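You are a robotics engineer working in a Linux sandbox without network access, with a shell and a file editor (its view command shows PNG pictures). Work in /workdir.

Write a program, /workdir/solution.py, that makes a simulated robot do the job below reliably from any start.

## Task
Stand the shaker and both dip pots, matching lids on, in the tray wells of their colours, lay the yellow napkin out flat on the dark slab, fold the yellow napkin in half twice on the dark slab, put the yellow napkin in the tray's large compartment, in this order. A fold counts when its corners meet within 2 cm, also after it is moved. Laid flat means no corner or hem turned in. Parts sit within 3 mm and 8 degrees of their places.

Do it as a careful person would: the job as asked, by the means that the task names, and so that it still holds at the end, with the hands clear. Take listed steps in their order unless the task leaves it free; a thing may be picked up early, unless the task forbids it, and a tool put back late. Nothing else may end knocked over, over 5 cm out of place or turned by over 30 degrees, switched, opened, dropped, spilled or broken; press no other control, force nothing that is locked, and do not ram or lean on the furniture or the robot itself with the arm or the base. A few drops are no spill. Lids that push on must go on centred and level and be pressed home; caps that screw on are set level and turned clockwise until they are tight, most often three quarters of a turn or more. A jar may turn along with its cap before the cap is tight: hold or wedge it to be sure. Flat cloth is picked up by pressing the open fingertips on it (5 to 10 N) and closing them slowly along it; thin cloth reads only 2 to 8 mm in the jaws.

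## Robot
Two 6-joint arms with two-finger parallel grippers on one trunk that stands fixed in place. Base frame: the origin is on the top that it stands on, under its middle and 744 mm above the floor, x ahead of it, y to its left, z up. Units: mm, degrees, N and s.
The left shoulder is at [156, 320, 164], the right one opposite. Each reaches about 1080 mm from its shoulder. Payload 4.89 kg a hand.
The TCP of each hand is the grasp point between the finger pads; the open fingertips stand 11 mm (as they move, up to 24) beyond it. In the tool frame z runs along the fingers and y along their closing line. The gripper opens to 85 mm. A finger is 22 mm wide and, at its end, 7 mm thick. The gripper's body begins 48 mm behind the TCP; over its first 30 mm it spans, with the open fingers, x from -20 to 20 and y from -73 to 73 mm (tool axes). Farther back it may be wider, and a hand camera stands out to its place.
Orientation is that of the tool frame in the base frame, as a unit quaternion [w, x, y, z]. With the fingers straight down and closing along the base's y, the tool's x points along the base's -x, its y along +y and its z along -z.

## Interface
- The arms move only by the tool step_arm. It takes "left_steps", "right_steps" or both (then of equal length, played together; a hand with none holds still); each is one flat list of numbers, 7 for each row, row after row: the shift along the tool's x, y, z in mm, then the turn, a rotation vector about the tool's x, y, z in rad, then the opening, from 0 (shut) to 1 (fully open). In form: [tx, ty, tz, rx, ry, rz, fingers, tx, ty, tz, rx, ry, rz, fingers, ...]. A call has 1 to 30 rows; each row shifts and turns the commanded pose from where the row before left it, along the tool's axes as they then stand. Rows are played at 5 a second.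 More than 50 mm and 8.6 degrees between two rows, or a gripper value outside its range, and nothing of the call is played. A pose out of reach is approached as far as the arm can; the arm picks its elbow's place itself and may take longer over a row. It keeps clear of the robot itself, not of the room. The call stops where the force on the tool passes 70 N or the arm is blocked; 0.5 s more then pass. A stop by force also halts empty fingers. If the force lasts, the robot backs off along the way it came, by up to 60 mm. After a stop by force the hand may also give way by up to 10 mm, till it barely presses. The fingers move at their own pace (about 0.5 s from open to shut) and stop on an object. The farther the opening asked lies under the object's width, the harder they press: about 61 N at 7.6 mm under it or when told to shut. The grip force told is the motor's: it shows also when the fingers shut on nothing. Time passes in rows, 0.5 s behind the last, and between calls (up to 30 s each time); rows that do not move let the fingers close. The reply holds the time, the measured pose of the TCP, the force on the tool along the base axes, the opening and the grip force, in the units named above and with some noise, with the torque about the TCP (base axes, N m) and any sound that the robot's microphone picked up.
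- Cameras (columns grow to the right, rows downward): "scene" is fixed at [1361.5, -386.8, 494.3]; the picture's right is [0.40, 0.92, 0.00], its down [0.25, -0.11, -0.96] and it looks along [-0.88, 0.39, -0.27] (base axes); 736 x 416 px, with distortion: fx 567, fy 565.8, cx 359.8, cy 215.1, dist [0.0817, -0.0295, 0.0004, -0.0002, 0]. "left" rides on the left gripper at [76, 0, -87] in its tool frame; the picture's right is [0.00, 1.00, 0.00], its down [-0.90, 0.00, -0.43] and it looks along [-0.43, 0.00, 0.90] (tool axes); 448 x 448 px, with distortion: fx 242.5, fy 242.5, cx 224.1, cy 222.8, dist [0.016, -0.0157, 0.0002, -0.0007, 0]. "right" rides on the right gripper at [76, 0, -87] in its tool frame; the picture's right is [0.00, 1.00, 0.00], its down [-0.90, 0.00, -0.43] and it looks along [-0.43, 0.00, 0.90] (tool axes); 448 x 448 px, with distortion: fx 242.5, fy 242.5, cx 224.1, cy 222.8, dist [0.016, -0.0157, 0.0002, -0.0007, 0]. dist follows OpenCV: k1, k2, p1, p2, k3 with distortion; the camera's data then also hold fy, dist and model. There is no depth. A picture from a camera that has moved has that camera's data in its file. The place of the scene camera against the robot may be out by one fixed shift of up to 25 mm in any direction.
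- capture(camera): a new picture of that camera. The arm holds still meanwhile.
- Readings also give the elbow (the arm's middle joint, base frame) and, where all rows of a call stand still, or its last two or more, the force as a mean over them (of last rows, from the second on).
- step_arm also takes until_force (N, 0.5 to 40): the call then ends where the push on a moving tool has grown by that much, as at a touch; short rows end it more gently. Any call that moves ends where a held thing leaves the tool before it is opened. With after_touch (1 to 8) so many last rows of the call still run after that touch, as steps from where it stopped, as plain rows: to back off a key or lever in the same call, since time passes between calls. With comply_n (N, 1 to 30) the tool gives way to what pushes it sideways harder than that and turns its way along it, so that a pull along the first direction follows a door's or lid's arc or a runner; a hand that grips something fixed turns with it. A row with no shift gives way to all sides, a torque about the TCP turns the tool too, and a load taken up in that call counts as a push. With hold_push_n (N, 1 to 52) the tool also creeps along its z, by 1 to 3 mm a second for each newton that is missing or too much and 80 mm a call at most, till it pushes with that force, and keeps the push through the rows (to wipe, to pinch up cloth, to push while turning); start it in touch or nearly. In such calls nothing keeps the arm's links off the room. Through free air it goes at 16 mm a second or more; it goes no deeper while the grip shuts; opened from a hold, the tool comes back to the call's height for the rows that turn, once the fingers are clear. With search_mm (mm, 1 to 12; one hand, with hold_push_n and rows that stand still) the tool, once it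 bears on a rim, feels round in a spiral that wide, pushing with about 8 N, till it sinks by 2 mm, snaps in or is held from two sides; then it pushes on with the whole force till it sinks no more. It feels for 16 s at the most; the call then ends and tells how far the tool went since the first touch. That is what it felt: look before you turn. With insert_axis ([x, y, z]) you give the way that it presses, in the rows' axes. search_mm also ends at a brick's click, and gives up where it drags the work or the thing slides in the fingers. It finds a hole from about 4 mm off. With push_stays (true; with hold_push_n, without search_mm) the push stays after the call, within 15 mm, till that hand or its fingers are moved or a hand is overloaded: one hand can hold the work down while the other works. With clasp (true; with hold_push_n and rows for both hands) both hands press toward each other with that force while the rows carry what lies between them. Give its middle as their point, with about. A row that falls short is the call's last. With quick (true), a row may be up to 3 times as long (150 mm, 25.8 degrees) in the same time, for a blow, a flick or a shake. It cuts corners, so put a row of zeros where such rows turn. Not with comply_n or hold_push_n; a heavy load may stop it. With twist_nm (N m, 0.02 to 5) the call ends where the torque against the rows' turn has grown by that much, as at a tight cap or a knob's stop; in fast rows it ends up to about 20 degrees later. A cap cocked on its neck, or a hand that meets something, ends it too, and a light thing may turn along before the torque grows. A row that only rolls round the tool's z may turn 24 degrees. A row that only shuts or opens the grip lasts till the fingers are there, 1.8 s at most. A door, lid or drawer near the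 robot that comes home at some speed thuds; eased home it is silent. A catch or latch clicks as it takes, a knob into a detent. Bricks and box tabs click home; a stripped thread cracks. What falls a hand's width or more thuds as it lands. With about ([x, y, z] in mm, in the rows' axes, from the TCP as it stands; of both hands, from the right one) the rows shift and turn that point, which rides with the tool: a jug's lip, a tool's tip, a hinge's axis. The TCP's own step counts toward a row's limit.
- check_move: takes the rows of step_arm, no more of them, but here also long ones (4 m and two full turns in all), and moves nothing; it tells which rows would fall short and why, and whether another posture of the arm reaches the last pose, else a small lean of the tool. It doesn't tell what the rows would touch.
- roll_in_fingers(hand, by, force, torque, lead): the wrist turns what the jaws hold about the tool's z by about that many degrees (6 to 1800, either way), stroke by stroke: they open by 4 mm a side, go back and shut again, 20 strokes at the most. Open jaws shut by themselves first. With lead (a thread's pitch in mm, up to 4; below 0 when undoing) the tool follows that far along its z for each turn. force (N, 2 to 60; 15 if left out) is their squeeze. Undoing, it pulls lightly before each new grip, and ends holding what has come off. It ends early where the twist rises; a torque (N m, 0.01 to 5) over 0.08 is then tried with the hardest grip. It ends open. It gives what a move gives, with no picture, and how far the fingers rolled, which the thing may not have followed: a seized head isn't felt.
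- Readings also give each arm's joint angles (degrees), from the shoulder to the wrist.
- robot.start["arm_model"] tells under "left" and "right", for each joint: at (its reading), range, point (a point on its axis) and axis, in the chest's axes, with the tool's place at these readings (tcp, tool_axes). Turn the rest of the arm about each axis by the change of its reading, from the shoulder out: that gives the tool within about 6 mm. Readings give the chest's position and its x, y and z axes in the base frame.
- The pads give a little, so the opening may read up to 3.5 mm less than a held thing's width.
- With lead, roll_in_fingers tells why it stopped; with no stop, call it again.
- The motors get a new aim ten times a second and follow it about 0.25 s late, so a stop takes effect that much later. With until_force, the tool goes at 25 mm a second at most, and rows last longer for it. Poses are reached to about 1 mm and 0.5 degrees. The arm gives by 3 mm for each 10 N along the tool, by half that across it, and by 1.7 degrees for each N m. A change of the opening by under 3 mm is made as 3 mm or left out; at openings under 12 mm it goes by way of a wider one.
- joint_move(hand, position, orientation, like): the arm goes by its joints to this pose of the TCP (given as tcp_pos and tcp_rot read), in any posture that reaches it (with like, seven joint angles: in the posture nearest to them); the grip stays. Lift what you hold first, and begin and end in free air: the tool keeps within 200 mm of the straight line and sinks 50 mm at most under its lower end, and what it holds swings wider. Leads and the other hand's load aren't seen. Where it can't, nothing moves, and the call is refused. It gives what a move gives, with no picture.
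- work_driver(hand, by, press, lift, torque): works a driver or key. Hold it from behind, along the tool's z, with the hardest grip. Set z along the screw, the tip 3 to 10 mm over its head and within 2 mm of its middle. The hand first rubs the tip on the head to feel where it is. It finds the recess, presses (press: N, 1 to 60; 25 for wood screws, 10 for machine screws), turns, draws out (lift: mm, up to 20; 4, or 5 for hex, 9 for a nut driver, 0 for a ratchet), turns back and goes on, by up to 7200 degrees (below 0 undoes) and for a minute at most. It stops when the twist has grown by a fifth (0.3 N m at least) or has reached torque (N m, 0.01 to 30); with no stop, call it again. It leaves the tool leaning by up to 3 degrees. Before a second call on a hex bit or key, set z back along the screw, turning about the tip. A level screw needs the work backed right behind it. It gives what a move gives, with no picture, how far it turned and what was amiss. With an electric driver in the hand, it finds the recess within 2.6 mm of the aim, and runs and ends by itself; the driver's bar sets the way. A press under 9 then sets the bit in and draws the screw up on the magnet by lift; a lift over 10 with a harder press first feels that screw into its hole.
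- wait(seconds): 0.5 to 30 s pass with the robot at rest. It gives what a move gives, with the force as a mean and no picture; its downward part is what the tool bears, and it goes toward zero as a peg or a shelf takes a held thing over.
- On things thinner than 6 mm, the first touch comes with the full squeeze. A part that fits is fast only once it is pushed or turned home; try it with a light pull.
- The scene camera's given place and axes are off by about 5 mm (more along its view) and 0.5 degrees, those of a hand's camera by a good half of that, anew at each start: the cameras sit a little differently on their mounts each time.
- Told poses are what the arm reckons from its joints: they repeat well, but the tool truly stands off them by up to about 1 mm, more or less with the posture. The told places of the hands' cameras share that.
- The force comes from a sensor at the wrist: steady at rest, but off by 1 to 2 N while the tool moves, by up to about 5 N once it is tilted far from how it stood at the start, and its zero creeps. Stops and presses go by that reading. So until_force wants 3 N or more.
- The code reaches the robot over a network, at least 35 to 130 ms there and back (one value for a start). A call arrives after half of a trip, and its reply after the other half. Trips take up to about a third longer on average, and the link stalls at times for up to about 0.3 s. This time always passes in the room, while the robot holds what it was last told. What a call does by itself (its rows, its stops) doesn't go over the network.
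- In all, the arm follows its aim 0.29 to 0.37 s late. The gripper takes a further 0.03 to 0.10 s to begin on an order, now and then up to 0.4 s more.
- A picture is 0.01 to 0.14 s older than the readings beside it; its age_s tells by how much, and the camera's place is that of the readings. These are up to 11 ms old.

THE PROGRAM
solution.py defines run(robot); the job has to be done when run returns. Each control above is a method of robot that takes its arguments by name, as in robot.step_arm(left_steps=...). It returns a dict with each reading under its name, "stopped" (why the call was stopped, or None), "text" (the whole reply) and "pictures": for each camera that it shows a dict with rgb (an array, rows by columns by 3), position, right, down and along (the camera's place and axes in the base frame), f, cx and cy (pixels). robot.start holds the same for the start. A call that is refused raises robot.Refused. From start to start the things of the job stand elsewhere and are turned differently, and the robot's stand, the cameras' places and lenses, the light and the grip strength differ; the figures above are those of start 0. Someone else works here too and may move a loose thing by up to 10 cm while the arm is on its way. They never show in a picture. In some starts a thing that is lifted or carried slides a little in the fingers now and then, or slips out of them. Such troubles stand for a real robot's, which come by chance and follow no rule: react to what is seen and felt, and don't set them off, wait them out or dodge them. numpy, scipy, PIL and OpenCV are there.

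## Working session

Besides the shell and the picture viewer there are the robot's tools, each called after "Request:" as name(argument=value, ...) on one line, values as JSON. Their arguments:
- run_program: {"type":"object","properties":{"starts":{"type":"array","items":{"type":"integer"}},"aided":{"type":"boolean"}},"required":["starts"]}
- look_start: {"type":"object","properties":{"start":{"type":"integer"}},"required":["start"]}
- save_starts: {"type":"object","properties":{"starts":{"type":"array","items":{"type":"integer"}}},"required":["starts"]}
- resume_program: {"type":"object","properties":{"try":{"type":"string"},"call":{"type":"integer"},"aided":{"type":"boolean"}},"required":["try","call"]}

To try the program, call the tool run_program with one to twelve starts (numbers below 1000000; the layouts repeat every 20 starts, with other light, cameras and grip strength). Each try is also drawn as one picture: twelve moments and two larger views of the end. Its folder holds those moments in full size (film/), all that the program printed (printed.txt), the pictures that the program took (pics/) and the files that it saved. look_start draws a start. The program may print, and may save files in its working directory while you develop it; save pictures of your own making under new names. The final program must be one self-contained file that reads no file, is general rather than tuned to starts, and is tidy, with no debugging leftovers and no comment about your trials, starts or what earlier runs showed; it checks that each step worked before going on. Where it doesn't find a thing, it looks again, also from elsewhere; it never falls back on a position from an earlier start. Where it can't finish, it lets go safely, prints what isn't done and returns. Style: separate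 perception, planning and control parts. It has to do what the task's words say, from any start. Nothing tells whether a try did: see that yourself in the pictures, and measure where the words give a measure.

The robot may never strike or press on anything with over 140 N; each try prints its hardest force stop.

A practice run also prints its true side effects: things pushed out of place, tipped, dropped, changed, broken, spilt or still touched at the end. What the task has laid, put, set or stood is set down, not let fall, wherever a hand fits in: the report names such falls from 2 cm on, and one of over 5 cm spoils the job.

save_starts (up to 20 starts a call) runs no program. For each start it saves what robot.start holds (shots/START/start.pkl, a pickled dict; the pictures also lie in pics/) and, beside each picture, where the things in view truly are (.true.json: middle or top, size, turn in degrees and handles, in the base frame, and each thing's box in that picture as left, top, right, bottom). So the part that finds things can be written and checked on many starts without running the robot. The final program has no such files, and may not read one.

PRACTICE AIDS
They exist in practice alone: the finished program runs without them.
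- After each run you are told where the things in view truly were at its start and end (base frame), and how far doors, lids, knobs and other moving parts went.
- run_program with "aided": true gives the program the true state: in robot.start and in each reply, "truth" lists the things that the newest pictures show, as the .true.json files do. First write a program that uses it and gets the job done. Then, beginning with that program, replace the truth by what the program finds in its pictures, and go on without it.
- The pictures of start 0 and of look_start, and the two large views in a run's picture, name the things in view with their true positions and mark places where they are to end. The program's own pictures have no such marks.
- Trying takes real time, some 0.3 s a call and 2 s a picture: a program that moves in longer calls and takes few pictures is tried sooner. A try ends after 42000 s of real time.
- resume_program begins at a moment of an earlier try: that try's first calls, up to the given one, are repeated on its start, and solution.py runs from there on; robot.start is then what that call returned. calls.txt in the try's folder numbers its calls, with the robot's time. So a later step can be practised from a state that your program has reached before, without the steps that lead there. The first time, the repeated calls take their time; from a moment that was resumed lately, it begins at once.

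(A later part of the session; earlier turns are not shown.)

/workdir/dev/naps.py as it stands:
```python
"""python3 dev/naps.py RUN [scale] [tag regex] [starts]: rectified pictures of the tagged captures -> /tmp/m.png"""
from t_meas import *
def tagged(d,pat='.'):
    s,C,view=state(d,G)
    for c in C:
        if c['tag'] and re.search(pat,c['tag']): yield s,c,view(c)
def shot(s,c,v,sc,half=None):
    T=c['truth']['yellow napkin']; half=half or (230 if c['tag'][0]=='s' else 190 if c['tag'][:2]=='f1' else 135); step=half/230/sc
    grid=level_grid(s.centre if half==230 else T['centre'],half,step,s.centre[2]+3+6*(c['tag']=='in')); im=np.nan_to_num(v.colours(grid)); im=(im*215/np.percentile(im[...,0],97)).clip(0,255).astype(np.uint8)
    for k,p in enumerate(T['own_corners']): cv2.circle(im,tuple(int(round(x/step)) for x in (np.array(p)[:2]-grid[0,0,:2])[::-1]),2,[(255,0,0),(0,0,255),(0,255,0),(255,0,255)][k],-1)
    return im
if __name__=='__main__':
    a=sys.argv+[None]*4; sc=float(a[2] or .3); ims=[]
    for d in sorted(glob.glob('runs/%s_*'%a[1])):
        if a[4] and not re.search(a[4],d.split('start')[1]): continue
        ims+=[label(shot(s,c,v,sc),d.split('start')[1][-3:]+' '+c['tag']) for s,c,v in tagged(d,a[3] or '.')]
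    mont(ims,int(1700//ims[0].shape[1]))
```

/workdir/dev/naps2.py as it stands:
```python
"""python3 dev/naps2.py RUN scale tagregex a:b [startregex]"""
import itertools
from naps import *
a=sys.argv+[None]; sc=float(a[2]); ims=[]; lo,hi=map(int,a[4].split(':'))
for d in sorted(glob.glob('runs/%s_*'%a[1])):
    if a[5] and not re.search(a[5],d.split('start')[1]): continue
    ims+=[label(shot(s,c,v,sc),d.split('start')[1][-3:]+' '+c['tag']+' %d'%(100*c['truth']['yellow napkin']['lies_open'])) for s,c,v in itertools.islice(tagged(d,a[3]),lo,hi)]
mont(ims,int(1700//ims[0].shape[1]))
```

View /tmp/m.png

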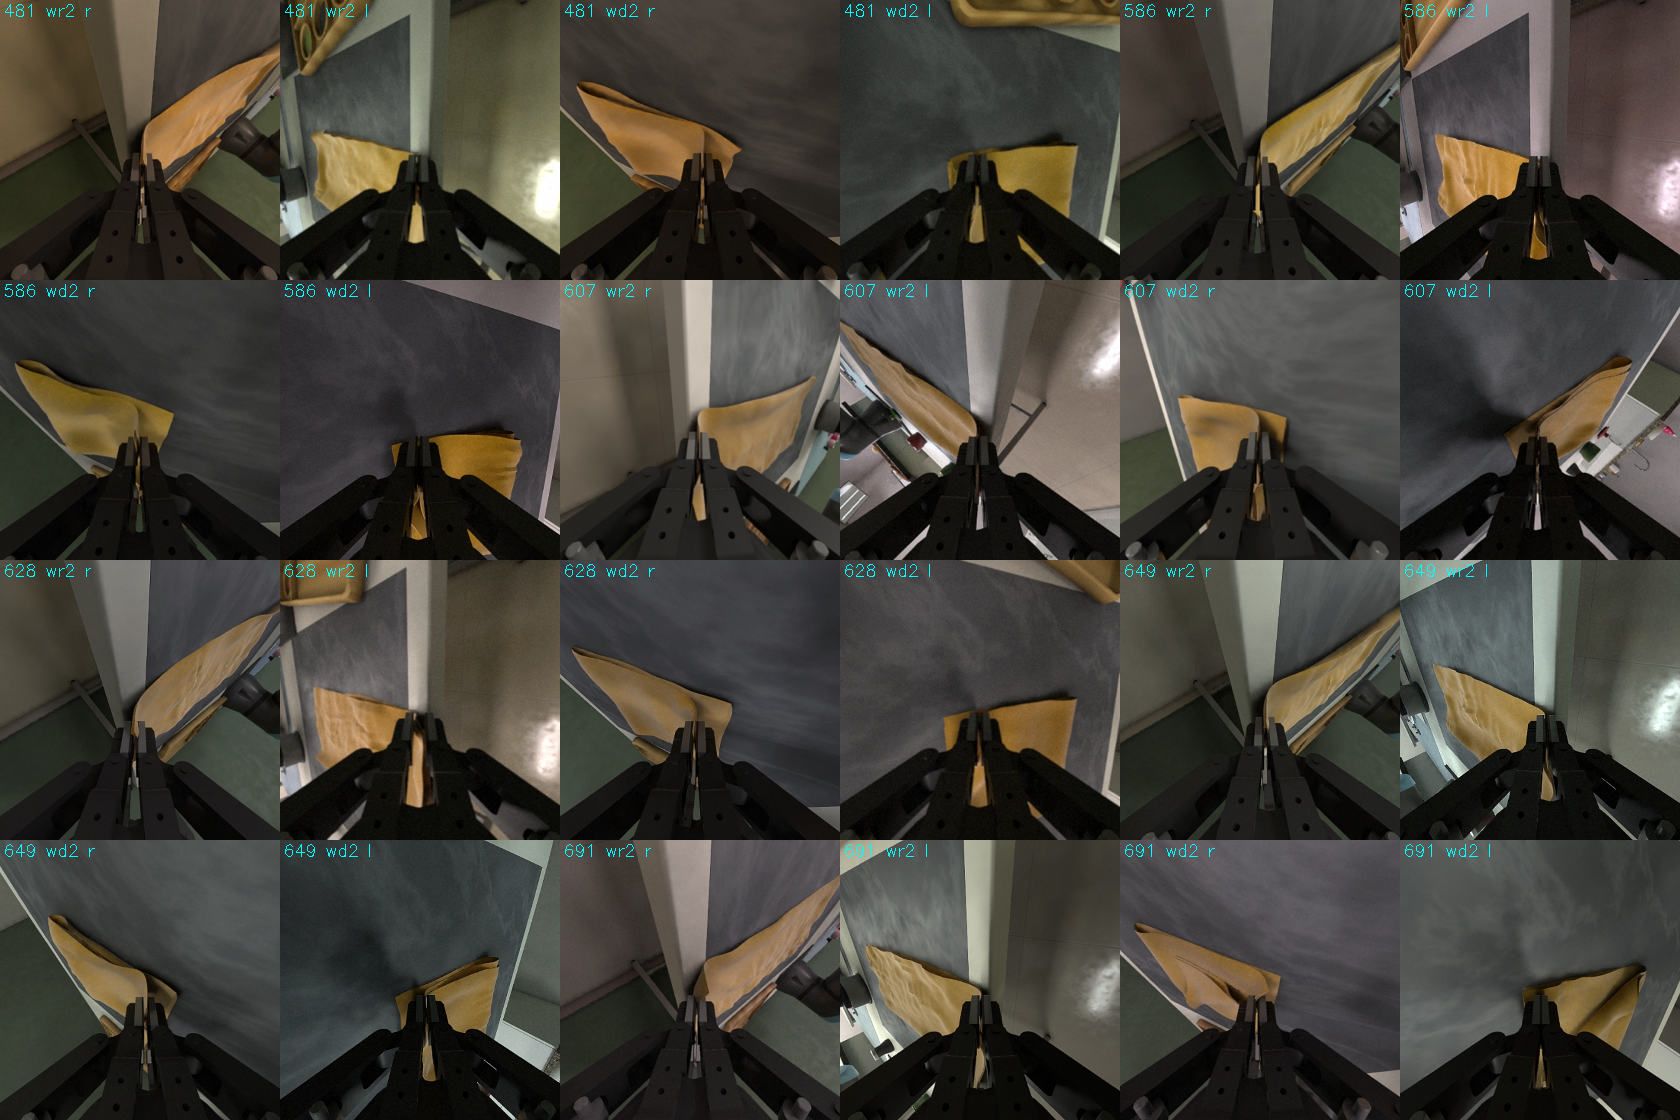

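```bash
cd /workdir; grep -H "left the tool" runs/02[5-9]_*/log.txt runs/030_*/log.txt | sed -E 's/runs.//; s/.log.txt: +/ /; s/F\[[^]]*\] //g; s/: the held.*//; s/stopped in//' | cut -c1-190
```

```text
025_start538 #44 t86.8 step L [195.1, 120.6, 285.3] w2.4 g0 R [184.5, -84.2, 286.0] w2.0 g0  row 14 (right hand)
025_start569 #61 t128.0 step L [217.3, 154.0, 36.5] w2.6 g3 R [195.1, -87.4, 37.2] w2.9 g0  row 3 (right hand)
025_start569 #86 t173.4 step L [343.9, 128.9, 168.1] w1.6 g0 R [319.7, -75.9, 168.8] w2.6 g2  row 7 (left hand)
025_start569 #149 t309.0 step L [308.8, 162.9, 140.5] w1.9 g0 R [280.7, -110.5, 140.9] w2.6 g4  row 5 (left hand)
025_start569 #249 t528.0 step L [357.7, 148.1, 143.3] w1.9 g0 R [326.5, -139.0, 143.5] w2.6 g0  row 6 (right hand)
025_start569 #277 t584.7 step L [299.1, 166.7, 123.8] w1.9 g10 R [270.3, -121.1, 124.4] w1.9 g0  row 4 (right hand)
026_start754 #20 t36.6 step L [259.8, 126.9, 48.0] w2.9 g0 R [386.6, 158.2, 49.8] w2.1 g8  row 2 (left hand)
026_start778 #43 t92.3 step L [220.2, 123.5, 262.3] w3.2 g0 R [205.6, -84.8, 261.5] w1.9 g37  row 13 (left hand)
026_start814 #59 t139.7 step L [357.3, 159.0, 49.5] w2.0 g31 R [339.5, -107.1, 48.0] w3.1 g0  row 3 (right hand)
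026_start874 #115 t241.9 step L [331.7, 119.1, 47.4] w2.8 g0  row 2 (left hand)
026_start958 #65 t151.2 step L [332.3, 147.2, 17.7] w2.4 g2 R [324.7, -126.6, 16.4] w2.0 g0  row 7 (left hand)
027_start261 #70 t133.5 step L [187.2, 127.1, 24.2] w1.4 g60 R [401.9, 136.7, 24.7] w2.2 g32  row 8 (left hand)
027_start261 #71 t135.0 step L [188.7, 126.9, 50.0] w1.1 g0 R [400.3, 135.4, 49.6] w2.2 g32  row 3 (left hand)
027_start261 #84 t152.0 step L [188.1, 127.1, 41.5] w2.5 g4 R [400.4, 135.2, 42.7] w2.2 g33  row 3 (left hand)
027_start282 #66 t126.7 step L [352.2, 150.4, 24.4] w2.1 g7 R [295.4, -47.1, 24.3] w2.1 g34  row 8 (left hand)
027_start303 #47 t81.6 step L [233.6, -129.3, 353.5] w2.4 g8 R [366.5, -137.5, 354.3] w2.7 g0  row 19 (right hand)
027_start303 #125 t251.1 step L [174.0, 63.9, 48.0] w1.4 g0 R [441.5, 48.3, 47.5] w2.0 g8  row 2 (left hand)
027_start408 #93 t198.9 step L [378.3, 209.7, 21.8] w3.7 g0 R [356.1, 2.0, 21.9] w2.4 g2  row 8 (left hand)
028_start252 #122 t260.1 step L [250.1, 149.0, 193.7] w1.7 g0 R [381.4, 144.7, 193.6] w2.1 g72  row 6 (left hand)
028_start252 #274 t518.7 step L [305.4, 117.2, 43.1] w0.0 g62  row 2 (left hand)
028_start294 #98 t200.1 step L [350.9, 167.2, 171.0] w1.2 g0 R [333.3, -104.7, 171.1] w1.5 g82  row 5 (left hand)
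028_start315 #44 t83.0 step L [421.2, 114.8, 18.3] w2.4 g2 R [293.6, 80.5, 17.1] w4.0 g0  row 11 (left hand)
028_start315 #91 t194.5 step L [447.2, 15.3, 175.6] w2.0 g40 R [170.7, -19.5, 177.9] w2.0 g0  row 6 (right hand)
028_start399 #46 t80.9 step L [386.9, 125.8, 41.2] w2.1 g14 R [266.5, 105.2, 40.4] w2.3 g3  row 2 (right hand)
028_start401 #213 t430.2 step L [351.9, 94.8, 45.0] w0.0 g45  row 2 (left hand)
028_start467 #45 t85.6 step L [406.9, 82.7, 18.8] w2.4 g2 R [277.1, 53.8, 22.3] w2.0 g50  row 11 (left hand)
028_start467 #68 t136.4 step L [390.7, 34.3, 19.6] w2.4 g3 R [393.0, -177.1, 18.1] w2.4 g3  row 11 (left hand)
029_start273 #53 t94.7 step L [382.6, 158.5, 49.7] w2.5 g5 R [259.8, 146.4, 50.2] w1.1 g0  row 3 (right hand)
029_start273 #93 t167.5 step L [385.4, 107.5, 24.8] w2.5 g2 R [359.3, -84.5, 24.4] w2.1 g39  row 1 (left hand)
029_start273 #157 t307.6 step L [322.4, 72.7, 50.3] w2.9 g0 R [312.8, -46.5, 50.3] w2.9 g9  row 2 (left hand)
029_start273 #207 t383.4 step L [371.9, 10.5, 24.9] w2.1 g5  row 5 (left hand)
029_start294 #121 t244.0 step L [470.4, 128.2, 290.2] w0.9 g0 R [449.2, -88.8, 289.9] w2.0 g24  row 15 (left hand)
029_start315 #143 t275.5 step L [99.4, 30.1, 187.4] w2.9 g0 R [112.9, -90.9, 191.2] w2.4 g18  row 1 (left hand)
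029_start315 #168 t317.5 step L [349.7, -20.5, 20.2] w1.5 g41  row 1 (left hand)
029_start445 #108 t209.7 step L [355.2, 137.9, 19.3] w14.4 g0 R [310.9, -135.0, 21.6] w14.8 g0  row 3 (right hand)
029_start445 #114 t231.9 step L [354.1, 136.3, 40.7] w1.6 g74 R [310.4, -133.8, 41.8] w2.0 g6  row 2 (right hand)
029_start467 #107 t230.6 step L [474.9, -57.2, 17.3] w4.8 g0 R [194.3, -79.5, 18.6] w5.9 g0  row 2 (right hand)
029_start467 #108 t231.9 step L [474.7, -57.0, 20.2] w2.9 g0 R [194.4, -79.3, 21.1] w2.0 g49  row 1 (left hand)
030_start481 #186 t385.7 step L [341.8, 104.1, 45.5] w0.0 g73  row 2 (left hand)
030_start502 #49 t81.7 step L [241.5, 187.0, 25.2] w2.0 g29 R [375.6, 178.0, 25.8] w2.8 g4  row 1 (right hand)
030_start502 #104 t188.4 step L [385.6, 201.0, 26.6] w2.4 g2 R [339.9, -2.2, 26.4] w4.1 g0  row 1 (left hand)
030_start502 #131 t243.0 step L [312.5, 110.1, 168.6] w1.5 g0 R [347.7, -106.3, 168.4] w2.0 g26  row 7 (left hand)
030_start502 #185 t349.7 step L [401.2, 227.6, 264.3] w2.0 g0 R [213.7, 212.4, 264.3] w2.0 g47  row 13 (left hand)
030_start607 #156 t299.3 step L [386.5, -36.6, 44.4] w2.0 g0  row 2 (left hand)
030_start628 #123 t259.4 step L [437.8, 214.3, 24.4] w2.3 g1 R [429.8, -5.9, 24.5] w1.9 g22  row 1 (left hand)
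030_start628 #226 t474.6 step L [368.4, 132.3, 44.3] w0.0 g34  row 2 (left hand)
030_start691 #126 t262.1 step L [473.8, 124.3, 104.8] w7.6 g0 R [462.3, -4.5, 107.1] w1.9 g34  row 10 (left hand)
030_start712 #97 t213.2 step L [470.4, 137.0, 17.2] w2.0 g32 R [176.4, 150.0, 19.3] w2.4 g1  row 6 (right hand)
```

```bash
cd /workdir; python3 dev/naps2.py 030 0.42 's' 0:9 '502|628'; cp /tmp/m.png /tmp/m1.png; python3 dev/naps2.py 029 0.42 's' 0:9 '294';  python3 - <<'E'
import cv2,numpy as np
a,b=cv2.imread('/tmp/m1.png'),cv2.imread('/tmp/m.png'); cv2.imwrite('/tmp/m.png',np.vstack([a,b]))
E
```

```text
(no output)
```

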